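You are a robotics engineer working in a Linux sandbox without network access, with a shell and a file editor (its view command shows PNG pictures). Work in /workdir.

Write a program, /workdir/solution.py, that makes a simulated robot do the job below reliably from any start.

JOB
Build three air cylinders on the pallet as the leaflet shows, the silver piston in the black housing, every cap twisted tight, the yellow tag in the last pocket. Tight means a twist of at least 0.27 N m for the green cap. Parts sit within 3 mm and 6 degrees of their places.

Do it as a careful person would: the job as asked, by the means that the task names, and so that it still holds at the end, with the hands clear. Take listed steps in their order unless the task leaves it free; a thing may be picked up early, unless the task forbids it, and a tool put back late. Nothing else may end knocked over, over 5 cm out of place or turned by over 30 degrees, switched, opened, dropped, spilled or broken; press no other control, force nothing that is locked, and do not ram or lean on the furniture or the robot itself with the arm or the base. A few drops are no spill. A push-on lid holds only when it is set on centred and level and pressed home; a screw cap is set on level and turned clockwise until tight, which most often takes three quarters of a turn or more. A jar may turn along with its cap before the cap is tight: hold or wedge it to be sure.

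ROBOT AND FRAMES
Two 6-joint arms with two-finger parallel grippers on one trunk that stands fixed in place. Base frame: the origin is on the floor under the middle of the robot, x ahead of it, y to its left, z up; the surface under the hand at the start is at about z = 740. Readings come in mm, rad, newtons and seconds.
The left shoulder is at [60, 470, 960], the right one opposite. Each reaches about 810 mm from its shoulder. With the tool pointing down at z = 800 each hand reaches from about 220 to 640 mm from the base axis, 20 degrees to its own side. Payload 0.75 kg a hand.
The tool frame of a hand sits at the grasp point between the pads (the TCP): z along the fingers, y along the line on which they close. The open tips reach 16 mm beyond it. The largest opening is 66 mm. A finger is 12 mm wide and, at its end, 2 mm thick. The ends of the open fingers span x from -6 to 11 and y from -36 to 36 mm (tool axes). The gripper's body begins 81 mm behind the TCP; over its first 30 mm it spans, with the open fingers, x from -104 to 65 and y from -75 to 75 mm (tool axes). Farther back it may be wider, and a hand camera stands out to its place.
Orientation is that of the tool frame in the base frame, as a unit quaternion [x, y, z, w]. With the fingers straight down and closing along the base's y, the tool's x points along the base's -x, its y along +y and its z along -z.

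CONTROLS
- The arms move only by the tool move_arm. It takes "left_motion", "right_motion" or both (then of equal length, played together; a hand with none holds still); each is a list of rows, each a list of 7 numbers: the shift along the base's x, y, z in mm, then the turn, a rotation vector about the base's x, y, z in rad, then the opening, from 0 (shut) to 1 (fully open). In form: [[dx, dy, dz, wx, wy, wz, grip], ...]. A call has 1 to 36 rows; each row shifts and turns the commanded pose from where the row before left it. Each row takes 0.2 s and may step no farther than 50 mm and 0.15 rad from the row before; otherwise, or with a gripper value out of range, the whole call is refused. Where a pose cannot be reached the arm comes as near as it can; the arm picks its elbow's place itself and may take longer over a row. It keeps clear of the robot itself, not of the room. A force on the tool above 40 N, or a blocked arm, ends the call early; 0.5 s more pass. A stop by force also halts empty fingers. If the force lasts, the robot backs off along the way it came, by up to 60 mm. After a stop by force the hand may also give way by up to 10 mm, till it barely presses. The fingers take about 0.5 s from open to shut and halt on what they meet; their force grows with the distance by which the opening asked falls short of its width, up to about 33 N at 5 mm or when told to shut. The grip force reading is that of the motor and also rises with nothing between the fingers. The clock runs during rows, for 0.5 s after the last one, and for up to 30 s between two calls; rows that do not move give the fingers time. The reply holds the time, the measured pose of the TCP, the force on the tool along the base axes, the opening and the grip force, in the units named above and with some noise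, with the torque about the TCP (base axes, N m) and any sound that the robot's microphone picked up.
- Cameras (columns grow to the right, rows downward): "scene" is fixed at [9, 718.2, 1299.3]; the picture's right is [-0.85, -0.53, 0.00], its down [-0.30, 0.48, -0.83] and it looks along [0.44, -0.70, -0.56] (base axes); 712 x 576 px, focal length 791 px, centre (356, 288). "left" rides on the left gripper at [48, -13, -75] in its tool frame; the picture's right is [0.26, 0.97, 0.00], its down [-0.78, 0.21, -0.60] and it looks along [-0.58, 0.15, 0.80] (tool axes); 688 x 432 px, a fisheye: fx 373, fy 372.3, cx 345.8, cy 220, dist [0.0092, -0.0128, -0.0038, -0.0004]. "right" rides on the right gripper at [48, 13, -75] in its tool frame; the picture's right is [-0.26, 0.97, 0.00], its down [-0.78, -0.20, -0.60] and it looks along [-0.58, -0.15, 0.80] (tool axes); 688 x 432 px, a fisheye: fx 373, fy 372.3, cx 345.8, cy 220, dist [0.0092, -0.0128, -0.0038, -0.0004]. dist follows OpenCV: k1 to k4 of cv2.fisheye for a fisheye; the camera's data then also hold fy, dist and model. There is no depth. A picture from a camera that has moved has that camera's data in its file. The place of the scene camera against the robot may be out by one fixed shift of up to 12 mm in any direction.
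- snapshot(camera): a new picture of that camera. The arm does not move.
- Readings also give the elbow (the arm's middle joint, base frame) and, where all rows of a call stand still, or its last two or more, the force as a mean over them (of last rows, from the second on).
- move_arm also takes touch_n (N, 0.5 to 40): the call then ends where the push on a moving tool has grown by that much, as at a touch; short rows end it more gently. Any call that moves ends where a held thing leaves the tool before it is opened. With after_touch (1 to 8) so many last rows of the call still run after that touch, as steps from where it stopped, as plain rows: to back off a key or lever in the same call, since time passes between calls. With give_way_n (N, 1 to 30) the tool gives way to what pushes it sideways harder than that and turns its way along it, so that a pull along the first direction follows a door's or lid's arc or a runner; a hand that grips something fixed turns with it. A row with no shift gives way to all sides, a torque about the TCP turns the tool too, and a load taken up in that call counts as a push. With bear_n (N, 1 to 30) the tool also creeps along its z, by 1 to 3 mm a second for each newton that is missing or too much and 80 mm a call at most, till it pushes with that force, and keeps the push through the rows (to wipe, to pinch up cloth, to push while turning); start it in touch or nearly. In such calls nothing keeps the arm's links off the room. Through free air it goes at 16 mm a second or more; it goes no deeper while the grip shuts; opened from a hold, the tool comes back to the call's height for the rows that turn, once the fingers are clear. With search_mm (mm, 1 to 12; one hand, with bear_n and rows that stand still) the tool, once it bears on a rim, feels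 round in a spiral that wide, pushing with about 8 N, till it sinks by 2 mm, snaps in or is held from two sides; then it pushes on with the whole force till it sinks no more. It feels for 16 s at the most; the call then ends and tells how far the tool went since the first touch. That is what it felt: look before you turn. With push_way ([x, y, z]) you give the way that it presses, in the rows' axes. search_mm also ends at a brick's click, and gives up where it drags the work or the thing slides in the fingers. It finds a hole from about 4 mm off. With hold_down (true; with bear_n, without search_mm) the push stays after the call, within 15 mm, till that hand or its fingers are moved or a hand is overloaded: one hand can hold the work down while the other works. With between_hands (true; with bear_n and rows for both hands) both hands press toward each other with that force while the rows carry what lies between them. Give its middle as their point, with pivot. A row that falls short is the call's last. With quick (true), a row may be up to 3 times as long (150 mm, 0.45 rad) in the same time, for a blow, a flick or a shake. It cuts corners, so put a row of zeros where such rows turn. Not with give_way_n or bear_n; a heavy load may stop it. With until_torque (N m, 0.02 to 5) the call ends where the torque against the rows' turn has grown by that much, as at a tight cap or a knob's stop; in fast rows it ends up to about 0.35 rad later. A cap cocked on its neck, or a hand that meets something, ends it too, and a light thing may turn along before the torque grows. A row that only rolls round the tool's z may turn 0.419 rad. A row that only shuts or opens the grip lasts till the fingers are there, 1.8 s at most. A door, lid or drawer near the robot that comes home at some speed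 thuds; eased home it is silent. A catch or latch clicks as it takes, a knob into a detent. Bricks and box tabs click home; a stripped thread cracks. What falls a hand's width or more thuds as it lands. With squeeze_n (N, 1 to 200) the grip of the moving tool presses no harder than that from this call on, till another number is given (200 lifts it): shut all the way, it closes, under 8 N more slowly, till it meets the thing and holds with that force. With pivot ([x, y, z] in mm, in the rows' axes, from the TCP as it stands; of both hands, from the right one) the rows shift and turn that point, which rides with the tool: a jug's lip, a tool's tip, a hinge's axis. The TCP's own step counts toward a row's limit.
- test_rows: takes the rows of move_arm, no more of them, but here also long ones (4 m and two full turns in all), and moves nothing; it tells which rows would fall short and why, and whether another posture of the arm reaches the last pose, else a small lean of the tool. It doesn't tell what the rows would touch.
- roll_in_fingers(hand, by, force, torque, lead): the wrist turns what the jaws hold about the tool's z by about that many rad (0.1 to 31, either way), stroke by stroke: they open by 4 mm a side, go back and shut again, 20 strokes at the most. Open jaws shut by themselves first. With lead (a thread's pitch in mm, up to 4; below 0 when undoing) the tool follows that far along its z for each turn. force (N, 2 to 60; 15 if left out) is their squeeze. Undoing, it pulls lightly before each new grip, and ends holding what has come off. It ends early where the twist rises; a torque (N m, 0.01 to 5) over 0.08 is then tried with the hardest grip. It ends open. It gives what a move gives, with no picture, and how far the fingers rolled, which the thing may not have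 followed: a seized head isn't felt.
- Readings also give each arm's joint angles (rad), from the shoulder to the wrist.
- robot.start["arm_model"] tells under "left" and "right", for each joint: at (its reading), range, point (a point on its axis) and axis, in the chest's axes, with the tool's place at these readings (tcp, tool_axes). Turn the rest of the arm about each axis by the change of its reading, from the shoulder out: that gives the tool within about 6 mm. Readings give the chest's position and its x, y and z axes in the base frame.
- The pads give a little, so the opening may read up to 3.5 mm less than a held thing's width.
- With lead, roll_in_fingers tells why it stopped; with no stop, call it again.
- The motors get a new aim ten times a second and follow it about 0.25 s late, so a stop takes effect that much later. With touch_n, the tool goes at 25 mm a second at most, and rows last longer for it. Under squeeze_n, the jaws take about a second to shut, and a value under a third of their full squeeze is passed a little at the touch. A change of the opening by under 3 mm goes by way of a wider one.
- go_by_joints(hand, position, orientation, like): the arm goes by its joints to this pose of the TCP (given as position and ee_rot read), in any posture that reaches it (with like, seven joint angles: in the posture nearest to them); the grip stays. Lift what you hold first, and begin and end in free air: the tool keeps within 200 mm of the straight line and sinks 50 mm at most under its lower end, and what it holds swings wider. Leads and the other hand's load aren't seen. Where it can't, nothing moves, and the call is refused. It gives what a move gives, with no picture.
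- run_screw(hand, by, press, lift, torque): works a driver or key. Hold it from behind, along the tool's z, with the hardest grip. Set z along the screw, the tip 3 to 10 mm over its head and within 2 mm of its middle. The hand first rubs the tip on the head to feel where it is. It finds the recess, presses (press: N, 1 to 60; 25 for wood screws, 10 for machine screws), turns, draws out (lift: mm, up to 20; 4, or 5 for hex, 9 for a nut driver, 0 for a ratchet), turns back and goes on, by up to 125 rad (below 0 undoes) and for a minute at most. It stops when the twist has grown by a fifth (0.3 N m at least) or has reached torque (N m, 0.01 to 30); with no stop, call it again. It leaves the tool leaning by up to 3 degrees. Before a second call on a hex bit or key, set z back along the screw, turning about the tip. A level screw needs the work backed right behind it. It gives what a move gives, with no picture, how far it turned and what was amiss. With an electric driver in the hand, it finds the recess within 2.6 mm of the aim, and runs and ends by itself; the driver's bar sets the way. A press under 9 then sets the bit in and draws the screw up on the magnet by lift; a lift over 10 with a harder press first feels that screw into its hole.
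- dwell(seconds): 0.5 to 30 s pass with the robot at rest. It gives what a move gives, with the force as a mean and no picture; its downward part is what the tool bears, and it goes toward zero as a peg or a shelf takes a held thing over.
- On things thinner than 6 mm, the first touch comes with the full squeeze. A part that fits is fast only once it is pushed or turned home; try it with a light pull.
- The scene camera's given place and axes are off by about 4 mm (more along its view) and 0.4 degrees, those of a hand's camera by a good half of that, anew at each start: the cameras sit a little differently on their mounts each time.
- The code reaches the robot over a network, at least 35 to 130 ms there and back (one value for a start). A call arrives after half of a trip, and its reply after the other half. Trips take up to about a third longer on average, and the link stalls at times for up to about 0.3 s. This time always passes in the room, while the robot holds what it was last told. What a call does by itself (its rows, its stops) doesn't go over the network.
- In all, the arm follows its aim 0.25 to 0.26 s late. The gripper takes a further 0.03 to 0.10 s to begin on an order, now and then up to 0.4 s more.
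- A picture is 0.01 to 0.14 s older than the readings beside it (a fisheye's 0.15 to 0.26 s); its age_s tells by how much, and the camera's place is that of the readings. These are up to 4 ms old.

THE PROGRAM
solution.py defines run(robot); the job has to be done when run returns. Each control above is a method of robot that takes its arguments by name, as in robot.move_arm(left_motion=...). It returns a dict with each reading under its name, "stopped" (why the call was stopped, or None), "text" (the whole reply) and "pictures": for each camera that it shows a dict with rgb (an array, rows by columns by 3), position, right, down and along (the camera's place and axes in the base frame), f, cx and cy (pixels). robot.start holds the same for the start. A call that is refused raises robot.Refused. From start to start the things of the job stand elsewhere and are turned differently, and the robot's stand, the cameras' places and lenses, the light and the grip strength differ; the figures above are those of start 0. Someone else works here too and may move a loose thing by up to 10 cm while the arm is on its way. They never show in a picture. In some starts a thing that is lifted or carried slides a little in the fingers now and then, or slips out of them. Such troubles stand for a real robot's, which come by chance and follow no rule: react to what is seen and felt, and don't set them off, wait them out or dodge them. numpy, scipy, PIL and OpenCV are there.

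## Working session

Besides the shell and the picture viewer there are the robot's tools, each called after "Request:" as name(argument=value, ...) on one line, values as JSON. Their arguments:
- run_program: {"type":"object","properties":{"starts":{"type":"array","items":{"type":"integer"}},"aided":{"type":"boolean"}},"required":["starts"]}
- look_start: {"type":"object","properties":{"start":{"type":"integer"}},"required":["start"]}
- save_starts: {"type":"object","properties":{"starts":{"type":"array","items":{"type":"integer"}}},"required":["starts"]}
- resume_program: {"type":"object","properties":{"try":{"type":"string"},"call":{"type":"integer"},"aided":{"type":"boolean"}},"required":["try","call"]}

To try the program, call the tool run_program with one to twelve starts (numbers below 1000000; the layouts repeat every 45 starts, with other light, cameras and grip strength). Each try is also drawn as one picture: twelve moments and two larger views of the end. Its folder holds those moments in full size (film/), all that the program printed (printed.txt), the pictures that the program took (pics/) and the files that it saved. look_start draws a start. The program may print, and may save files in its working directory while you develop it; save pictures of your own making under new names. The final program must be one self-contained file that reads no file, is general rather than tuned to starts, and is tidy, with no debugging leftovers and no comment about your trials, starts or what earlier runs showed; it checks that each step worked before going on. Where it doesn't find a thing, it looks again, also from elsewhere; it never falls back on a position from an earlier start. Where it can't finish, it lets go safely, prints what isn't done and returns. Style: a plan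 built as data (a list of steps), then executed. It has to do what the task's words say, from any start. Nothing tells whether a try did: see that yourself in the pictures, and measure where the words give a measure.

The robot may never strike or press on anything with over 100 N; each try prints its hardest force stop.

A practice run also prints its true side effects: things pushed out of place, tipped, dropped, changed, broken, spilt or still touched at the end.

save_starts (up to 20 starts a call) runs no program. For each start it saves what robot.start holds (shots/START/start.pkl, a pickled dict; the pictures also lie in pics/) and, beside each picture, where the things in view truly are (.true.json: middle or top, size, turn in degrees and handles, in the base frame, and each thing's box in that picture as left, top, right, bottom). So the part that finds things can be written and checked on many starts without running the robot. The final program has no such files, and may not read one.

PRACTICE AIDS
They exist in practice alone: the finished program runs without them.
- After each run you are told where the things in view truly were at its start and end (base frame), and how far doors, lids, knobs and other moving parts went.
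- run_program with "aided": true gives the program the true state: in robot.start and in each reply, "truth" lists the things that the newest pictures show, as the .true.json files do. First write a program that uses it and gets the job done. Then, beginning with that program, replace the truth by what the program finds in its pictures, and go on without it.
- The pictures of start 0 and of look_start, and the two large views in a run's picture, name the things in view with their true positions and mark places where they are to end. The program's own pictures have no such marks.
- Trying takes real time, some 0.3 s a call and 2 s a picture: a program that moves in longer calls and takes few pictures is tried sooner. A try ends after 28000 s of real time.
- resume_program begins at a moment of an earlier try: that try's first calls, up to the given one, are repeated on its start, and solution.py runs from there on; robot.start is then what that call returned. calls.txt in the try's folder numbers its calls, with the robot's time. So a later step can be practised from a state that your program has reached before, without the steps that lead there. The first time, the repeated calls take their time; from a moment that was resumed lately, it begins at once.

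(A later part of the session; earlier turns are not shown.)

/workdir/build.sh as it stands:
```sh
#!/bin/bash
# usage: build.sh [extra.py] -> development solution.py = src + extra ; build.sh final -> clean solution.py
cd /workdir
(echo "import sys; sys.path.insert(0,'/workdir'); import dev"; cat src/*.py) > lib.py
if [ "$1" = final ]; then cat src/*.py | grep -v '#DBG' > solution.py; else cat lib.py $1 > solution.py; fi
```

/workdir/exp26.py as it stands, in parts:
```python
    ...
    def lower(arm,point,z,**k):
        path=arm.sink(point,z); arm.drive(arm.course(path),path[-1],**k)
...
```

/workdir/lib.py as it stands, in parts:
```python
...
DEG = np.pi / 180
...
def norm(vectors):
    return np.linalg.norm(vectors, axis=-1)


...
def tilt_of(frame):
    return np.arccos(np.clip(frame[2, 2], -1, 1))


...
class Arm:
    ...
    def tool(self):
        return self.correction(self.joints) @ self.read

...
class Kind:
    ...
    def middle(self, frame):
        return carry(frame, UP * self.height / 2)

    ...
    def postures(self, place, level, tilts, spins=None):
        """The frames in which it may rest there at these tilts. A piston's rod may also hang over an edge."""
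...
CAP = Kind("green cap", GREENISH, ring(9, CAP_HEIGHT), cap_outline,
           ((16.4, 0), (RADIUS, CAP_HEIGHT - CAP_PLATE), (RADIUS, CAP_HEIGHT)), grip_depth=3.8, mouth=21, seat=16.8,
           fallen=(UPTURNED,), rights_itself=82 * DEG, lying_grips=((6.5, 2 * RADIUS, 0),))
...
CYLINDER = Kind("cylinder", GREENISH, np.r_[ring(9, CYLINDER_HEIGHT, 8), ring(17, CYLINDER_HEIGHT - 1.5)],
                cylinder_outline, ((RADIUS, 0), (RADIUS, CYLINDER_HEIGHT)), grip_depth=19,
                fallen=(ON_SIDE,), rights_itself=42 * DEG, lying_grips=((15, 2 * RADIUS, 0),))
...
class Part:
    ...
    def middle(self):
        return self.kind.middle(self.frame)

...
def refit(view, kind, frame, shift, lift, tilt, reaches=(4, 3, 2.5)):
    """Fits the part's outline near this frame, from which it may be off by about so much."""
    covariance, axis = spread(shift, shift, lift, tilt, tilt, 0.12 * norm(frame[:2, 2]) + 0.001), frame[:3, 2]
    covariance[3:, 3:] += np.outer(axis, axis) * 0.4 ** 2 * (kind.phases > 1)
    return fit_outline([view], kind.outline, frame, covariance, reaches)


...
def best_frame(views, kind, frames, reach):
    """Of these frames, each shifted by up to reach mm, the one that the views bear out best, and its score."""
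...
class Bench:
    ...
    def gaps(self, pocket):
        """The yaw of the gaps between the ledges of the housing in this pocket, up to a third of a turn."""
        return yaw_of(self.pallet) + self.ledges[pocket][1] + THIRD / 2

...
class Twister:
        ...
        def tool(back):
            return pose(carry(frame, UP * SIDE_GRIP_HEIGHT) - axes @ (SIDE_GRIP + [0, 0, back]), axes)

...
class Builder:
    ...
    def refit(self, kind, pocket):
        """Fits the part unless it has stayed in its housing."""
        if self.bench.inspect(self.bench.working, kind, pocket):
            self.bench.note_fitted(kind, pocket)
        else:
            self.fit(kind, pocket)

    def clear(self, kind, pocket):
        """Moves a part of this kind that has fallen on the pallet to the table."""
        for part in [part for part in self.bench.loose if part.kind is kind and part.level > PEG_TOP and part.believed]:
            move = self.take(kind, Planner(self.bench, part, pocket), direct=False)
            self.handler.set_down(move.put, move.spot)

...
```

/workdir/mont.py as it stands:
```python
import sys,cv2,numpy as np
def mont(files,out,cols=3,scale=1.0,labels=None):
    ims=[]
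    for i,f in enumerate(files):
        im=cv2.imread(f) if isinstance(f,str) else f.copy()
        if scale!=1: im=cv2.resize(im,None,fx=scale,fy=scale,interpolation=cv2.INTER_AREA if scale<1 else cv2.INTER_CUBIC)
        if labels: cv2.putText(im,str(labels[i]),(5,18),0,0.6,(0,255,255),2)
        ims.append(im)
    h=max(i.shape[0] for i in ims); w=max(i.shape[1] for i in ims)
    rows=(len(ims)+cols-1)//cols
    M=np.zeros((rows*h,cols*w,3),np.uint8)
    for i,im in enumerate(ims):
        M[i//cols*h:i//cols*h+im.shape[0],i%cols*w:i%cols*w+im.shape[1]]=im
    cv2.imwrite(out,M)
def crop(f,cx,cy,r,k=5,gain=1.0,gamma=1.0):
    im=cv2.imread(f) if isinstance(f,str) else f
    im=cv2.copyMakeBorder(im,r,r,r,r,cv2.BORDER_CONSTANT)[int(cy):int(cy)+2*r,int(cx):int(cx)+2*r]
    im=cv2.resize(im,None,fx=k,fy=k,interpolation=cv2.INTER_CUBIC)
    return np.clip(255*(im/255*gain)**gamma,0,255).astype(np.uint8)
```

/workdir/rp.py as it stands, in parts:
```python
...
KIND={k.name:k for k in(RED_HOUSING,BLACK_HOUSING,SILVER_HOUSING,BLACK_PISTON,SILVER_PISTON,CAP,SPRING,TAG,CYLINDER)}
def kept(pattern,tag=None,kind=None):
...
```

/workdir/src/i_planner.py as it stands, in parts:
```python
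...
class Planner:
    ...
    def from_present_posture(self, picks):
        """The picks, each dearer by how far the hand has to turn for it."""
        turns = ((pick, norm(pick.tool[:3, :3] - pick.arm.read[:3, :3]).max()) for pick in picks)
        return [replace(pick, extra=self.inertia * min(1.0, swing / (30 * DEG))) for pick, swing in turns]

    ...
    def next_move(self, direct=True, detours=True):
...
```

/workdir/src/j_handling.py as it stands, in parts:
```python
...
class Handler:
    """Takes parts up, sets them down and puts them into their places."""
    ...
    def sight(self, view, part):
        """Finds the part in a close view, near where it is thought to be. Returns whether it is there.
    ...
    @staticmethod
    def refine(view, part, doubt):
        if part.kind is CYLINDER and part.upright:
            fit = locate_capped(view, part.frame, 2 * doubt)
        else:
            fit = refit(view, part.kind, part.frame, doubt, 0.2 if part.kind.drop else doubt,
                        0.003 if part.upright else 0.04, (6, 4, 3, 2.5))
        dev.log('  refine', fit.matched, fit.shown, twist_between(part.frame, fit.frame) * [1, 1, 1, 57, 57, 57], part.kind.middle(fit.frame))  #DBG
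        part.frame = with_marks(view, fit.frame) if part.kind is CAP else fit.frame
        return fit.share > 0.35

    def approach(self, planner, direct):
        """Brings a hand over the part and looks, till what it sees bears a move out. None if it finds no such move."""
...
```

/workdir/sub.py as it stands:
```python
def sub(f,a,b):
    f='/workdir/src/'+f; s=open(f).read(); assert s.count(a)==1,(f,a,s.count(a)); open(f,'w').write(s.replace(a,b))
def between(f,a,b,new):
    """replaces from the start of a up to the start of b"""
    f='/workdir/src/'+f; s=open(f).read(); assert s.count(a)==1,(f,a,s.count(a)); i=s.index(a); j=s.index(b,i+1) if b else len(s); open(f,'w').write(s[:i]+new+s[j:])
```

```bash
cd /workdir; cat rp.py | head -60; cat src/e_parts.py
```

```text
"""rp.py: replays a recorded try offline through the current program; hooks get called on the way"""
import lib, dev, sys, numpy as np
from lib import *
from mont import *
def replay(run,upto=10**6,quiet=True):
    out=[]
    dev.log=(lambda *a: None) if quiet else print
    def start(robot): dev.R=dev.Rec(None,(run,upto),save=False); return dev.R
    dev.start=start
    try: lib.run(None)
    except dev.End: pass
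def draw(v,kind,frame,r=45,k=4,im=None,c=None,colour=(0,255,0)):
    c=v.project(kind.middle(frame)).astype(int) if c is None else c
    im=crop(v.rgb[...,::-1].copy(),*c,r,k,1.15,0.75) if im is None else im
    for p in projected_outline(v,kind.outline(carry(inverse(frame),v.eye)),frame)[1]:
        cv2.circle(im,tuple(np.int32(((p-c+r+0.5)*k-0.5)*16)),14,colour,-1,cv2.LINE_AA,4)
    return im
import pickle,glob
KIND={k.name:k for k in(RED_HOUSING,BLACK_HOUSING,SILVER_HOUSING,BLACK_PISTON,SILVER_PISTON,CAP,SPRING,TAG,CYLINDER)}
def kept(pattern,tag=None,kind=None):
    for f in sorted(glob.glob(f'/workdir/runs/{pattern}/kept.pkl')):
        fh=open(f,'rb')
        while True:
            try: t,n,d,k,truth=pickle.load(fh)
            except EOFError: break
            if (tag and t not in tag) or (kind and k.get('kind') not in kind): continue
            rgb=cv2.imdecode(d['rgb'],1); c=d['camera']
            v=View(dict(rgb=rgb,right=c[:3,0],down=c[:3,1],along=c[:3,2],position=c[:3,3],f=d['focal'][0],fy=d['focal'][1],cx=d['centre'][0],cy=d['centre'][1],dist=d['dist']))
            v.free=np.unpackbits(d['free']).reshape(rgb.shape[:2]).astype(bool); v.tool=d['tool']; v.n=n; v.run=f.split('/')[-2]; v.tag=t; v.truth=truth; v.k=k
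            yield v

# ---------------------------------------------------------------------------- the parts
# A part's frame has its origin in the middle of its foot and its z along its axis.

RADIUS, HOUSING_HEIGHT, TUBE_HEIGHT, CAP_HEIGHT, CAP_PLATE = 19.9, 25.0, 23.0, 8.0, 3.6
CYLINDER_HEIGHT, THIRD = 28.8, 120 * DEG
PROUD = 4.0  # how much higher a cap stands on the housing's rim than in its seat
ON_SIDE, UPTURNED, OVERHANG = 90 * DEG, 180 * DEG, 16 * DEG
CLEAR_MARKS = 0.3
COIL_RADIUS, COIL_PITCH, WIRE_RADIUS = 6.75, 3.9, 0.62
REDDISH, GREENISH = Colour(red=(0.6, 9)), Colour(red=(-9, -0.22), blue=(-9, -0.1))
YELLOWISH, BRONZED = Colour(red=(-0.1, 0.35), blue=(-9, -0.6)), Colour(red=(0.08, 0.9), blue=(-1.6, -0.06))
BLACK, GREY = Colour(red=(-0.45, 0.2), light=(0, 0.33)), Colour((-0.28, 0.05), (-0.08, 0.26), (0.3, 9))
TEAL = Colour((-0.7, -0.3), (0.04, 0.35), (0.3, 0.8))


def housing_outline(eye, bore, shine, contrast):
    """The rim's inner edge, the tube's top and, if it stands out, the silhouette."""
    edges = [circle(16.9, HOUSING_HEIGHT, shine), circle(12.35, TUBE_HEIGHT, -shine, count=36),
             circle(bore, TUBE_HEIGHT, shine, count=36)] if eye[2] > HOUSING_HEIGHT + 0.4 * norm(eye[:2]) else []
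    return np.concatenate(edges + [drum(eye, RADIUS, 0, HOUSING_HEIGHT, contrast, 60 if contrast.any() else 30)])


def piston_outline(eye, radius, contrast):
    """The silhouette; on a piston that hardly stands out, also the seal, the rod's end and its hole."""
    head, rod = drum(eye, radius, 0, 3, contrast, 30), drum(eye, 3.6, 3, 21, contrast, 16)
    if contrast.any():
        return np.concatenate([head[~crosses(eye, head, 4.1, 3, 21)], rod[~crosses(eye, rod, radius + 0.5, 0, 3)]])
    if eye[2] < 3:
        rod = rod[~crosses(eye, rod, radius + 0.5, 0, 3)]
    else:
        head = head[~crosses(eye, head, 4.1, 3, 21)]
    seal = np.concatenate([circle(radius, 0.8, LIGHT, count=70), circle(radius, 2.2, LIGHT, count=70)])
    faces = seal[:, 2] @ unit(eye) > 0.45
    seal[:, 2] = np.sign(seal[:, 0, 2:] - 1.5) * UP
    return np.concatenate([head, rod, seal[faces]] + [circle(1.5, 21, LIGHT, count=24)] * int(unit(eye)[2] > 0.5))


@functools.lru_cache(None)
def spring_wire():
    """Points of the wire, and its direction there: four turns between two closed ends."""
    turns = np.linspace(-1, 5, 270)
    wire = np.stack([COIL_RADIUS * np.cos(2 * np.pi * turns), COIL_RADIUS * np.sin(2 * np.pi * turns),
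                     0.7 + COIL_PITCH * np.clip(turns, 0, 4)], 1)
    return wire, unit(np.gradient(wire, axis=0))


def spring_outline(eye):
    """The edges of the wire where no other turn covers them, or the silhouette from where it is too fine to see."""
    if norm(eye) > 195:
        return drum(eye, 7.2, 0.5, 16.5, -BRONZE, 30)
    whole = spring_wire()[0]
    wire, along = (rows[::2] for rows in spring_wire())
    across = unit(np.cross(along, eye - wire))
    edges = np.concatenate([np.stack([wire + WIRE_RADIUS * side * across, along, side * across, 0 * wire - BRONZE], 1)
                            for side in (1, -1)])
    nearest = (unit(edges[:, 0] + 0.5 * edges[:, 2] - eye) @ unit(whole - eye).T).max(1)
    return edges[np.arccos(np.minimum(nearest, 1)) * norm(eye - whole.mean(0)) > WIRE_RADIUS + 0.35]


def cap_outline(eye, top=CAP_HEIGHT):
    return drum(eye, RADIUS - 0.1, top - CAP_PLATE, top, -GREEN, 72)


def cylinder_outline(eye):
    """The cap's silhouette, or that of the whole if it is seen from the side."""
    if eye[2] > HOUSING_HEIGHT + 0.4 * norm(eye[:2]):
        return cap_outline(eye, CYLINDER_HEIGHT)
    return drum(eye, RADIUS, 0, CYLINDER_HEIGHT, ANY, 60)


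def tag_outline(eye):
    rings = [circle(radius + 0.65 * side, 18, side * YELLOW, count=24) for radius in (9.7, 13.7) for side in (1, -1)]
    return np.concatenate([drum(eye, RADIUS, 0, 18, -YELLOW, 60)] + rings * int(eye[2] > 40))


def ring(radius, height, count=16):
    return circle(radius, height, ANY, count=count)[:, 0]


@dataclass(frozen=True, eq=False)
class Kind:
    """A kind of part."""
    name: str
    colour: Colour
    skin: np.ndarray  # points at which it shows that colour
    outline: callable
    profile: tuple  # radius and height of the rims on which it can rest
    grip_depth: float  # how far under its top the tips take it
    mouth: float = 0.0  # how high over the pallet its foot is as it enters its place,
    seat: float = -POCKET_DEPTH  # and once it is in
    drop: float = 0.0  # how far above its seat the fingers have to let it go
    tilts: tuple = (0.0,)  # at which it may be found,
    fallen: tuple = ()  # and further ones after a fall
    reversible: bool = False  # it may stand on either end
    rights_itself: float = 30 * DEG  # from up to this tilt
    lying_grips: tuple = ()  # how it is taken unless it stands: how far from its foot, how wide and how far askew
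    phases: int = 1  # in how many turns about its axis it looks different
    least_score: float = 0.4
    crown: np.ndarray = None  # the points that still show once it is inside a housing

    @property
    def height(self):
        return self.profile[-1][1]

    @property
    def radius(self):
        return max(radius for radius, _ in self.profile)

    @property
    def width(self):
        return 2 * self.profile[-1][0]

    @property
    def rims(self):
        return np.concatenate([ring(radius, height) for radius, height in self.profile])

    def middle(self, frame):
        return carry(frame, UP * self.height / 2)

    def depth_under(self, axes):
        """How far the part reaches below its origin when it is turned this way."""
        return max(radius * norm(axes[2, :2]) - height * axes[2, 2] for radius, height in self.profile)

    def resting(self, axes, place, level):
        """The part's frame when it rests on the level with its middle over the place."""
        return pose([*(place[:2] - axes[:2, 2] * self.height / 2), level + self.depth_under(axes)], axes)

    def off_upright(self, axes):
        return min(tilt_of(axes), np.pi - tilt_of(axes)) if self.reversible else tilt_of(axes)

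    def settled(self, frame, level):
        """The frame in which the part comes to rest when it is let go in this one and tips over its lowest point."""
        if self.reversible and tilt_of(frame) > ON_SIDE:
            frame = frame @ pose(UP * self.height, rot_y(np.pi))
        tips = min((tilt - tilt_of(frame) for tilt in self.tilts + self.fallen), key=abs)
        tipping = turn(tips * unit(np.cross(UP, frame[:3, 2])))
        pivot = min(carry(frame, self.rims), key=lambda point: point[2])
        return self.resting(tipping @ frame[:3, :3], pivot + tipping @ (self.middle(frame) - pivot), level)

    @property
    def spins(self):
        return [rot_z(2 * np.pi * k / self.phases) for k in range(self.phases)]

    def postures(self, place, level, tilts, spins=None):
        """The frames in which it may rest there at these tilts. A piston's rod may also hang over an edge."""
        frames, headings = [], np.arange(0, 180 if self.reversible else 360, 15) * DEG
        for tilt, spin in itertools.product(tilts, self.spins[:spins]):
            for heading in headings if 0 < tilt < UPTURNED else [0]:
                frames.append(self.resting(rot_z(heading) @ rot_y(tilt) @ spin, place, level))
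                if ON_SIDE < tilt < UPTURNED:
                    frames.append(frames[-1] @ pose([0, 0, 0], rot_y(OVERHANG)))
        return frames


def housing(name, colour, bore, shine, contrast):
    outline = functools.partial(housing_outline, bore=bore, shine=shine, contrast=contrast)
    return Kind(name, colour, ring(18.4, 24), outline, ((RADIUS, 0), (RADIUS, HOUSING_HEIGHT)), grip_depth=11,
                fallen=(ON_SIDE, UPTURNED), lying_grips=((14, 2 * RADIUS, 0),))


def piston(name, colour, radius, contrast, least_score):
    outline = functools.partial(piston_outline, radius=radius, contrast=contrast)
    return Kind(name, colour, np.r_[ring(radius - 2, 3, 8), ring(1, 10, 4), ring(1, 16, 4)], outline,
                ((radius, 0), (radius, 3), (3.6, 21)), grip_depth=7, mouth=19, seat=-1, drop=10,
                tilts=(0, ON_SIDE + np.arctan2(radius - 3.6, 18)), least_score=least_score, crown=ring(2.4, 21),
                lying_grips=((13.5, 7.2, 0), (1.5, 2 * radius, 0), (10.5, 21.5, 90 * DEG)))


RED_HOUSING = housing("red housing", REDDISH, 10.5, np.array([1.0, 0, 0]), -RED)
BLACK_HOUSING = housing("black housing", BLACK, 8.5, LIGHT, LIGHT)
SILVER_HOUSING = housing("silver housing", GREY, 10.5, LIGHT, ANY)
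BLACK_PISTON = piston("black piston", BLACK, 9.5, LIGHT, least_score=0.4)
SILVER_PISTON = piston("silver piston", GREY, 7.5, ANY, least_score=0.22)
SPRING = Kind("spring", BRONZED, spring_wire()[0][::9], spring_outline, ((7.5, 0), (7.5, 17)), grip_depth=6,
              mouth=20, seat=2.5, drop=10, tilts=(0, ON_SIDE), reversible=True, rights_itself=21 * DEG,
              lying_grips=((8.5, 15, 0), (8.5, 17, 90 * DEG)), phases=6, least_score=0.1, crown=ring(COIL_RADIUS, 16.4))
CAP = Kind("green cap", GREENISH, ring(9, CAP_HEIGHT), cap_outline,
           ((16.4, 0), (RADIUS, CAP_HEIGHT - CAP_PLATE), (RADIUS, CAP_HEIGHT)), grip_depth=3.8, mouth=21, seat=16.8,
           fallen=(UPTURNED,), rights_itself=82 * DEG, lying_grips=((6.5, 2 * RADIUS, 0),))
TAG = Kind("yellow tag", YELLOWISH, ring(17, 18), tag_outline, ((RADIUS, 0), (RADIUS, 18)), grip_depth=8,
           fallen=(ON_SIDE,), lying_grips=((12, 2 * RADIUS, 0),), least_score=0.25)
CYLINDER = Kind("cylinder", GREENISH, np.r_[ring(9, CYLINDER_HEIGHT, 8), ring(17, CYLINDER_HEIGHT - 1.5)],
                cylinder_outline, ((RADIUS, 0), (RADIUS, CYLINDER_HEIGHT)), grip_depth=19,
                fallen=(ON_SIDE,), rights_itself=42 * DEG, lying_grips=((15, 2 * RADIUS, 0),))
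POCKET = Kind("pocket", Colour(), ring(10, 0), lambda eye: circle(POCKET_RADIUS, 0, LIGHT, count=80),
              ((POCKET_RADIUS, 0),), grip_depth=0, seat=0)


@dataclass(eq=False)
class Part:
    kind: Kind
    frame: np.ndarray
    level: float
    score: float = 1.0

    @property
    def middle(self):
        return self.kind.middle(self.frame)

    @property
    def upright(self):
        return tilt_of(self.frame) < 30 * DEG

    @property
    def lying(self):
        return 30 * DEG < tilt_of(self.frame) < UPTURNED - 30 * DEG

    @property
    def believed(self):
        return self.score > self.kind.least_score


def refit(view, kind, frame, shift, lift, tilt, reaches=(4, 3, 2.5)):
    """Fits the part's outline near this frame, from which it may be off by about so much."""
    covariance, axis = spread(shift, shift, lift, tilt, tilt, 0.12 * norm(frame[:2, 2]) + 0.001), frame[:3, 2]
    covariance[3:, 3:] += np.outer(axis, axis) * 0.4 ** 2 * (kind.phases > 1)
    return fit_outline([view], kind.outline, frame, covariance, reaches)


def turn_of_marks(view, frame, radius, height, half_width):
    """The yaw, up to a third of a turn, of three light marks on this circle of the frame, and how clear they are."""
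    angles = np.arange(360) * DEG
    centre = carry(frame, UP * height)
    level = np.stack([np.cos(angles), np.sin(angles), -(frame[0, 2] * np.cos(angles) + frame[1, 2] * np.sin(angles))], 1)
    pixels = view.project(centre + radius * level)
    light, shown = np.log(sample(view.colour, pixels)[:, 0] + 0.05), 1.0 * view.shows(pixels)

    def mean_about(half):
        total, count = (ndimage.uniform_filter1d(row, 2 * half + 1, mode="wrap") for row in (light * shown, shown))
        return total / np.maximum(count, 1e-3)

    clear = (shown * (mean_about(half_width) - mean_about(3 * half_width))).reshape(3, 120).sum(0)
    return angles[np.argmax(clear)], clear.max()


def green_all_round(view, frame, height):
    """Whether the cap at this height over the frame lacks its white marks, as one that is upside down does."""
    pixels = view.project(carry(frame, ring(14.5, height, 360)))
    red, green, _ = sample(view.colour, pixels).T + 0.02
    tints = np.log(red / green)[view.shows(pixels)]
    return len(tints) > 200 and np.sum(tints > 0.5 * np.median(tints)) < 5


def bronze_outside_bore(view, frame):
    """Whether a spring shows over the tube of the housing in this frame, as one that is not down does."""
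    pixels = view.project(carry(frame, np.concatenate([ring(radius, TUBE_HEIGHT, 60) for radius in (11.5, 12.5, 13.5)])))
    return np.sum(BRONZED.covers(sample(view.colour, pixels)) & view.shows(pixels)) > 8


def best_frame(views, kind, frames, reach):
    """Of these frames, each shifted by up to reach mm, the one that the views bear out best, and its score."""
    step = max(reach / 16, 1.2 / max(view.pixels_per_mm(frames[0][:3, 3]) for view in views))
    ticks = step * np.arange(-np.ceil(reach / step), np.ceil(reach / step) + 1)
    shifts = np.array([(x, y, 0) for x in ticks for y in ticks])
    best = -1.0, frames[0]
    for frame in frames:
        total, weight = 0, 0.3
        for view in views:
            scores, share = outline_scores(view, kind.outline, frame, shifts)
            skin = carry(frame, kind.skin)
            pixels = view.project(skin[view.sees(skin)]) + view.drift(frame[:3, 3], shifts)
            if pixels.size:
                scores *= np.minimum(kind.colour.covers(sample(view.colour, pixels)).mean(1) / 0.8, 1)
            if len(views) > 1:
                scores = cv2.blur(cv2.dilate(scores.reshape(len(ticks), -1), np.ones((4, 4))), (2, 2)).ravel()
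            total, weight = total + scores * share ** 2, weight + share ** 2
        if total.max() / weight > best[0]:
            best = total.max() / weight, shifted(frame, shifts[np.argmax(total)])
    return best


def locate(view, kind, frame, reach, lift, tilt, heights=(0,)):
    """Seeks the part within reach of this frame, at these heights over it. Returns its score and its fit."""
    frames = [shifted(frame, height * UP) @ pose([0, 0, 0], spin) for height in heights for spin in kind.spins]
    score, found = best_frame([view], kind, frames, reach)
    return score, refit(view, kind, found if score > 0.1 else frame, 1.0, lift, tilt, (6, 4, 3, 2.5))


def locate_capped(view, frame, reach):
    """The cylinder's frame, shifted to where the view shows the middle of its cap, which may be proud and cocked."""
    foot = UP * (CYLINDER_HEIGHT - CAP_HEIGHT)
    score, fit = locate(view, CAP, frame @ pose(foot), reach, 2.0, 0.08, (0, PROUD / 2, PROUD))
    dev.log('  capped %.2f' % score, fit.matched, fit.shown, twist_between(frame @ pose(foot), fit.frame) * [1, 1, 1, 57, 57, 57], dev.theta(fit.frame[:3, 3]))  #DBG
    plate = UP * (CAP_HEIGHT - CAP_PLATE / 2)
    return replace(fit, frame=shifted(frame, carry(fit.frame, plate) - carry(frame, foot + plate)))
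```

```bash
cd /workdir; cat > t21.py <<'EOF'
from rp import *
dev.log=lambda *a:None
for v in kept('043_start2',['sight'],['green cap']):
    if v.n<500: continue
    k=v.k; kind=CAP; mid=kind.middle(k['frame'])
    score,frame=best_frame([v],kind,kind.postures(mid,k['level'],kind.tilts),13)
    f1=refit(v,kind,frame,2,2,0.003,(6,4,3,2.5))
    out=[]
    for d,t,r in((3,0.12,(10,6,4,3,2.5)),(4,0.2,(14,10,6,4,3,2.5))):
        f2=refit(v,kind,frame,d,d,t,r); out+=['|',f2.matched,f2.shown,kind.middle(f2.frame),'%.0f'%(tilt_of(f2.frame)/DEG)]
    print(v.n,'%.2f'%score,f1.matched,f1.shown,*out)
EOF
python t21.py
```

```text
512 0.43 20 76 | 76 76 [373.7  169.31 760.31] 13 | 75 76 [373.71 169.33 760.28] 13
536 0.52 20 76 | 68 76 [373.03 168.1  761.24] 11 | 65 76 [373.04 167.94 761.09] 12
538 0.44 33 76 | 63 76 [373.47 168.89 761.01] 13 | 65 76 [373.31 168.94 760.97] 14
540 0.47 27 76 | 66 76 [372.83 168.96 761.56] 11 | 66 76 [372.84 168.86 761.45] 11
545 0.41 20 76 | 70 76 [373.14 169.52 760.31] 12 | 71 76 [373.14 169.54 760.3 ] 12
569 0.49 25 76 | 72 76 [374.11 169.16 760.38] 12 | 74 76 [374.2  169.27 760.23] 12
571 0.49 37 76 | 62 76 [372.54 168.29 761.12] 13 | 61 76 [372.32 168.27 760.82] 13
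573 0.40 17 76 | 63 76 [372.84 168.68 760.74] 12 | 64 76 [372.82 168.66 760.72] 12
597 0.51 34 76 | 73 76 [371.44 167.51 761.91] 15 | 72 76 [371.46 167.51 761.97] 15
599 0.38 23 76 | 70 76 [372.73 168.7  760.65] 12 | 70 76 [372.63 168.73 760.55] 12
623 0.50 35 76 | 67 76 [371.82 167.83 761.14] 14 | 66 76 [371.72 167.82 760.79] 14
625 0.55 22 76 | 67 76 [373.82 168.96 760.35] 12 | 67 76 [373.92 169.04 760.21] 12
627 0.46 33 76 | 67 76 [373.02 168.93 761.09] 14 | 66 76 [373.   168.96 761.06] 14
629 0.61 52 72 | 74 76 [372.75 168.85 761.25] 14 | 75 76 [372.75 168.86 761.36] 14
```

```bash
cd /workdir; cat src/i_planner.py
```

```text
# ---------------------------------------------------------------------------- choosing how to move a part

LEANS, LYING_LEANS = np.arange(-20, 41, 10) * DEG, np.arange(-50, 61, 10) * DEG
STEEP_LEANS, HEADINGS = LYING_LEANS[abs(LYING_LEANS) > 35 * DEG], np.arange(0, 360, 15) * DEG
FINE_LEANS, FINE_HEADINGS = np.arange(-25, 56, 5) * DEG, np.arange(0, 360, 5) * DEG
GAP = 9.0  # by how much the open fingers are wider than the part
DETOUR = 6.0  # the cost of setting a part down on the way
RIM = PALLET_TOP - POCKET_DEPTH + HOUSING_HEIGHT
NUDGE_HEIGHT = RIM + 3.5


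def pinch_point(lean):
    """The point of the tips that meets the axis of a standing part: toward their lower corner if they lean."""
    return TIP + [3.5 * np.clip(lean / (30 * DEG), -1, 1), 0, 0]


def tool_at(point, heading, lean):
    axes = tool_axes(heading, lean)
    return pose(point - axes @ pinch_point(lean), axes)


def lowest_tip(tool):
    return carry(tool, FINGER_BODY[:4])[:, 2].min()


def backed_off(tool, distance=30.0):
    """The pose drawn back along the fingers by this distance at least, and till they are above all parts."""
    return tool @ pose([0, 0, -max(distance, (LOOKOUT_HEIGHT - lowest_tip(tool)) / -tool[2, 2])])


@dataclass
class Grasp:
    """A pose of a hand round a part. Its cost is at least that of the arm's posture, and more for want of room."""
    bench: Bench
    blocks: np.ndarray
    arm: Arm
    tool: np.ndarray
    width: float
    entry: float = 0.0  # how far the tips come down beside the part
    extra: float = 0.0

    @property
    def lean(self):
        return heading_and_lean(self.tool)[1]

    def least(self):
        strain = self.arm.strain(self.tool)
        if strain > 25:
            return np.inf
        failures = sum(self.resembles(other) for other in self.bench.failures)
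        return strain + self.extra + (self.lean / (28 * DEG)) ** 2 + 4 * failures

    def resembles(self, other):
        twist = twist_between(self.tool, other.tool)
        return other.arm is self.arm and norm(twist[:3]) < 25 and norm(twist[3:]) < 25 * DEG

    def drift(self):
        """Where the hand is, as seen from this pose, when the tips pass the part's top on their way down."""
        return self.arm.hover(self.tool, self.entry)[:3, 3] - self.tool[:3, 3]

    @property
    def opening(self):
        return min(self.width + GAP + 2 * abs(self.drift @ self.tool[:3, 1]), MAX_OPENING)

    def cost(self):
        tools = [self.tool, shifted(self.tool, self.drift)] if self.entry else [self.tool]
        if self.tool[0, 2] > 0.1:
            tools += stretch(self.tool, backed_off(self.tool), 40)
        room = min(self.bench.clearance(self.arm, tool, self.opening, self.blocks) for tool in tools)
        return self.least + (max(7 - room, 0) / 2) ** 2 + 30 * max(0.5 - room, 0) if room > -4 else np.inf


@dataclass
class Move:
    """A part is taken, and put into its pocket or, if there is a spot, down on the table."""
    pick: Grasp = None
    put: Grasp = None
    spot: np.ndarray = None
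    extra: float = 0.0

    @property
    def least(self):
        return self.pick.least + self.put.least + self.extra if self.pick else np.inf

    @property
    def cost(self):
        return self.pick.cost + self.put.cost + self.extra if self.pick else np.inf


def cheapest(options):
    best = Move()
    for option in sorted(options, key=lambda option: option.least):
        if option.least >= best.cost:
            break
        if option.cost < best.cost:
            best = option
    return best


def possible(grasps):
    """Those of the grasps that can be made, the easiest first."""
    return sorted((grasp for grasp in grasps if grasp.least < np.inf and grasp.cost < np.inf), key=lambda grasp: grasp.cost)


class Planner:
    """Finds the easiest next move on a part's way to its pocket."""

    def __init__(self, bench, part, pocket):
        self.bench, self.part, self.pocket, self.kind = bench, part, pocket, part.kind
        self.inertia = 1.0
        self.blocks = bench.blocks(but=[part, pocket] if part.level > PALLET_TOP else [part])
        foot = bench.pocket(pocket) + UP * (self.kind.seat + self.kind.drop)
        self.in_pocket = self.standing_grasps(foot, 0, bench.blocks(but=[part, pocket]))

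    def standing_grasps(self, foot, entry, blocks, leans=LEANS, headings=HEADINGS):
        """For each arm and lean, the grasps at all headings."""
        point = foot + UP * (self.kind.height - self.kind.grip_depth)
        return [[Grasp(self.bench, blocks, arm, tool_at(point, heading, lean), self.kind.width, entry)
                 for heading in headings] for arm in self.bench.arms for lean in leans]

    def lying_grasps(self, frame, level, leans, grips):
        """The grasps on the part as it lies or stands upside down, with the tips on what it rests on or well round it."""
        along, upturned = np.arctan2(frame[1, 2], frame[0, 2]), tilt_of(frame) > UPTURNED - 30 * DEG
        top = frame[2, 3] + self.kind.depth_under(-frame[:3, :3])
        for (height, width, askew), heading, lean in itertools.product(
                grips, HEADINGS if upturned else (along, along + np.pi), leans):
            axes = tool_axes(heading + askew, lean)
            tool = pose(carry(frame, UP * height) - axes @ (pinch_point(lean) if upturned else TIP), axes)
            if not upturned:
                tool = shifted(tool, axes[:, 2] * min((lowest_tip(tool) - level - 0.5) / np.cos(lean), 9))
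            for arm in self.bench.arms:
                yield Grasp(self.bench, self.blocks, arm, tool, width, top - lowest_tip(tool))

    @staticmethod
    def pairings(picks, puts, turns=range(len(HEADINGS))):
        """The picks and puts by the same arm at the same lean, their headings one of these steps apart."""
        return [Move(pick, put_row[(k + step) % len(put_row)]) for pick_row, put_row in zip(picks, puts)
                for k, pick in enumerate(pick_row) if pick.least < np.inf for step in turns]

    def from_present_posture(self, picks):
        """The picks, each dearer by how far the hand has to turn for it."""
        turns = ((pick, norm(pick.tool[:3, :3] - pick.arm.read[:3, :3]).max()) for pick in picks)
        return [replace(pick, extra=self.inertia * min(1.0, swing / (30 * DEG))) for pick, swing in turns]

    def spots(self):
        """Free spots on the table, each with the grasps there and the cost of going on from it."""
        spots = self.bench.free_spots(self.part)
        tables = [self.standing_grasps(spot, self.kind.grip_depth, self.blocks) for spot in spots]
        return sorted(((spot, table, DETOUR + cheapest(self.pairings(table, self.in_pocket)).cost)
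                       for spot, table in zip(spots, tables)), key=lambda row: row[2])

    def next_move(self, direct=True, detours=True):
        if not self.part.upright:
            return self.move_lying() if detours else Move()
        picks = self.standing_grasps(self.part.frame[:3, 3], self.kind.grip_depth, self.blocks)
        picks = [self.from_present_posture(row) for row in picks]
        turns = range(len(HEADINGS))
        if self.kind is CAP:
            first = round((self.bench.gaps(self.pocket) - yaw_of(self.part.frame)) / HEADINGS[1])
            turns = range(first, first + len(HEADINGS), len(HEADINGS) // 3)
        moves = [cheapest(self.pairings(picks, self.in_pocket, turns) if direct else [])]
        if detours and moves[0].cost > DETOUR + 3 and self.kind is not CYLINDER:
            moves += [replace(cheapest(self.pairings(picks, table)), spot=spot, extra=onward)
                      for spot, table, onward in self.spots]
            if cheapest(moves).cost > DETOUR + 10:
                picks = sum(self.standing_grasps(self.part.frame[:3, 3], self.kind.grip_depth, self.blocks,
                                                 FINE_LEANS, FINE_HEADINGS), [])
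                for pick in possible(self.from_present_posture(picks))[:4]:
                    moves += [move for move, _ in self.set_downs(pick, pick.lean, 0)]
        return cheapest(moves)

    def set_downs(self, pick, lean, extra, count=5):
        """The moves that set the part down at the best spots with this lean, each with the part's frame there."""
        held = inverse(pick.tool) @ self.part.frame
        for (spot, _, onward), heading in itertools.product(self.spots[:count], HEADINGS[::2]):
            frame = self.kind.resting(tool_axes(heading, lean) @ held[:3, :3], spot, TABLE)
            put = Grasp(self.bench, self.blocks, pick.arm, frame @ inverse(held), pick.width)
            if lowest_tip(put.tool) > TABLE - 1:
                yield Move(pick, put, spot, onward + extra), frame

    def crosswise(self, before):
        """The easiest grasp, low round the part on its housing, that closes across this earlier one."""
        foot = np.r_[self.bench.pocket(self.pocket)[:2], NUDGE_HEIGHT + self.kind.grip_depth - self.kind.height]
        grasps = sum(self.standing_grasps(foot, 0, self.blocks), [])
        return cheapest(replace(grasp, extra=12 * (grasp.tool[:3, 1] @ before.tool[:3, 1]) ** 2) for grasp in grasps)

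    def way_out(self, load):
        """The easiest move that sets down the part, which this load holds, as it now sits in the fingers."""
        self.part.frame = load.frame
        pick = Grasp(self.bench, self.blocks, load.arm, load.arm.tool, load.width)
        leans = [pick.lean] + [lean for lean in FINE_LEANS if abs(lean - pick.lean) < self.kind.rights_itself]
        moves = [move for lean in leans for move, _ in self.set_downs(pick, lean, (lean - pick.lean) ** 2 * 20)]
        return min(moves, key=lambda move: move.put.cost + min(move.extra, 50), default=Move())

    def short_of_righted(self, lean, pick, frame):
        """How far the part, taken in this frame by this pick, is from its next posture on the way to standing once
        the hand has that lean. Up to 1 it will tip over into that posture."""
        kind = self.kind
        goal = max(tilt for tilt in kind.tilts + kind.fallen if tilt < kind.off_upright(frame) - 25 * DEG)
        return abs(kind.off_upright(tool_axes(0, lean) @ pick.tool[:3, :3].T @ frame[:3, :3]) - goal) / kind.rights_itself

    def steep_pick(self, frame):
        """The easiest grasp from which the hand can right the part if it lies like this on the table."""
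        return cheapest(grasp for grasp in self.lying_grasps(frame, TABLE, STEEP_LEANS, self.kind.lying_grips[:1])
                        if min(self.short_of_righted(lean, grasp, frame) for lean in STEEP_LEANS) < 1)

    def move_lying(self):
        """Rights the part or, where there is no room to take it steeply enough, lays it down elsewhere."""
        kind = self.kind
        picks = possible(self.from_present_posture(
            self.lying_grasps(self.part.frame, self.part.level, LYING_LEANS, kind.lying_grips)))
        moves = []
        for lean in LYING_LEANS:
            shorts = [(pick, self.short_of_righted(lean, pick, self.part.frame)) for pick in picks if pick.width == kind.width]
            for pick, short in [(pick, short) for pick, short in shorts if short < 1][:6]:
                moves += [move for move, _ in self.set_downs(pick, lean, 4 * short ** 2)]
        for pick in picks[:3]:
            if cheapest(moves).cost > pick.cost + 3 * DETOUR + 8:
                by_its_ends = abs(pick.tool[:3, 1] @ self.part.frame[:3, 2]) > 0.7
                for move, frame in self.set_downs(pick, 0 if by_its_ends else pick.lean, DETOUR + 9, None):
                    if move.put.cost < np.inf:
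                        moves.append(replace(move, extra=move.extra + self.steep_pick(kind.settled(frame, TABLE)).cost))
        return cheapest(moves)
```

```bash
cd /workdir; cat > e.py <<'EOF'
from sub import *
f='j_handling.py'
sub(f,"""                        0.003 if part.upright else 0.04, (6, 4, 3, 2.5))
""","""                        0.003 if part.upright else 0.04, (6, 4, 3, 2.5))
            if fit.share < 0.6 and part.upright and not part.kind.drop:
                askew = refit(view, part.kind, part.frame, 3, 3, 0.12, (10, 6, 4, 3, 2.5))
                fit = askew if askew.share > max(fit.share + 0.3, 0.75) else fit
                dev.log('  ASKEW' if fit is askew else '  not askew', askew.matched, askew.shown, round(tilt_of(askew.frame) / DEG))  #DBG
""")
sub(f,"""    def refine(view, part, doubt):
""","""    def refine(view, part, doubt):
        \"\"\"Fits the part's frame to the view and returns whether it fits. A part that has fallen may stand askew.\"\"\"
""")
f='i_planner.py'
sub(f,"""        picks = [self.from_present_posture(row) for row in picks]
""","""        picks = [[replace(pick, extra=pick.extra + 400 * (pick.tool[:3, 1] @ self.part.frame[:3, 2]) ** 2)
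                  for pick in self.from_present_posture(row)] for row in picks]
""")
sub(f,"""    def next_move(self, direct=True, detours=True):
""","""    def next_move(self, direct=True, detours=True):
        \"\"\"The fingers close square to the axis of a part that stands askew, and a cap is turned to meet its gaps.\"\"\"
""")
EOF
python e.py; ./build.sh; cat > t21.py <<'EOF'
from rp import *
L=[]
dev.log=lambda *a:L.append(a); dev.theta=dev.near=lambda *a:''; dev.keep=lambda *a,**k:None
H=Handler(None); n=0
for v in kept('04[0-3]_*',['sight']):
    k=v.k; kind=KIND[k['kind']]
    if kind.drop or kind is CYLINDER: continue
    L.clear(); part=Part(kind,k['frame'],k['level']); ok=H.sight(v,part); n+=1
    A=[a for a in L if 'skew' in a[0].lower()]
    if A:
        T=[(t['name'],t['tilt']) for t in v.truth or [] if np.linalg.norm(np.subtract(t['centre'],part.middle))<15 and 'holder' not in t['name']]
        print(v.run,v.n,kind.name,ok,'%.0f'%(tilt_of(part.frame)/DEG),A,T)
print(n)
EOF
timeout 550 python t21.py | cut -c1-200
```

```text
042_start12 80 silver housing True 0 [('  not askew', 93, 158, 0)] [('silver housing', 0)]
042_start33 84 silver housing True 0 [('  not askew', 103, 158, 3)] [('silver housing', 0)]
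043_start16 509 black housing True 0 [('  not askew', 121, 194, 4)] [('black housing', 0), ('silver piston', 0), ('bronze spring', 0)]
043_start2 512 green cap True 13 [('  ASKEW', 76, 76, 13)] [('green cap', 12)]
043_start2 536 green cap True 11 [('  ASKEW', 68, 76, 11)] [('green cap', 12)]
043_start2 538 green cap True 13 [('  ASKEW', 63, 76, 13)] [('green cap', 12)]
043_start2 540 green cap True 11 [('  ASKEW', 66, 76, 11)] [('green cap', 12)]
043_start2 545 green cap True 12 [('  ASKEW', 70, 76, 12)] [('green cap', 12)]
043_start2 569 green cap True 12 [('  ASKEW', 72, 76, 12)] [('green cap', 12)]
043_start2 571 green cap True 13 [('  ASKEW', 62, 76, 13)] [('green cap', 12)]
043_start2 573 green cap True 12 [('  ASKEW', 63, 76, 12)] [('green cap', 12)]
043_start2 597 green cap True 15 [('  ASKEW', 73, 76, 15)] [('green cap', 12)]
043_start2 623 green cap True 14 [('  ASKEW', 67, 76, 14)] [('green cap', 12)]
043_start2 625 green cap True 12 [('  ASKEW', 67, 76, 12)] [('green cap', 12)]
043_start2 627 green cap True 14 [('  ASKEW', 67, 76, 14)] [('green cap', 12)]
043_start27 107 silver housing True 0 [('  not askew', 92, 158, 1)] [('silver housing', 0)]
043_start33 85 silver housing True 0 [('  not askew', 96, 158, 0)] [('silver housing', 0)]
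309
```

```bash
cd /workdir; echo '["r44",[{}]]' > variants.json; ls replay.txt 2>/dev/null; ./build.sh; python -c "import ast;ast.parse(open('solution.py').read())"; df -h /workdir | tail -1; du -sh runs
```

```text
/dev/vda        252G   15G   67G  18% /
13G	runs
```

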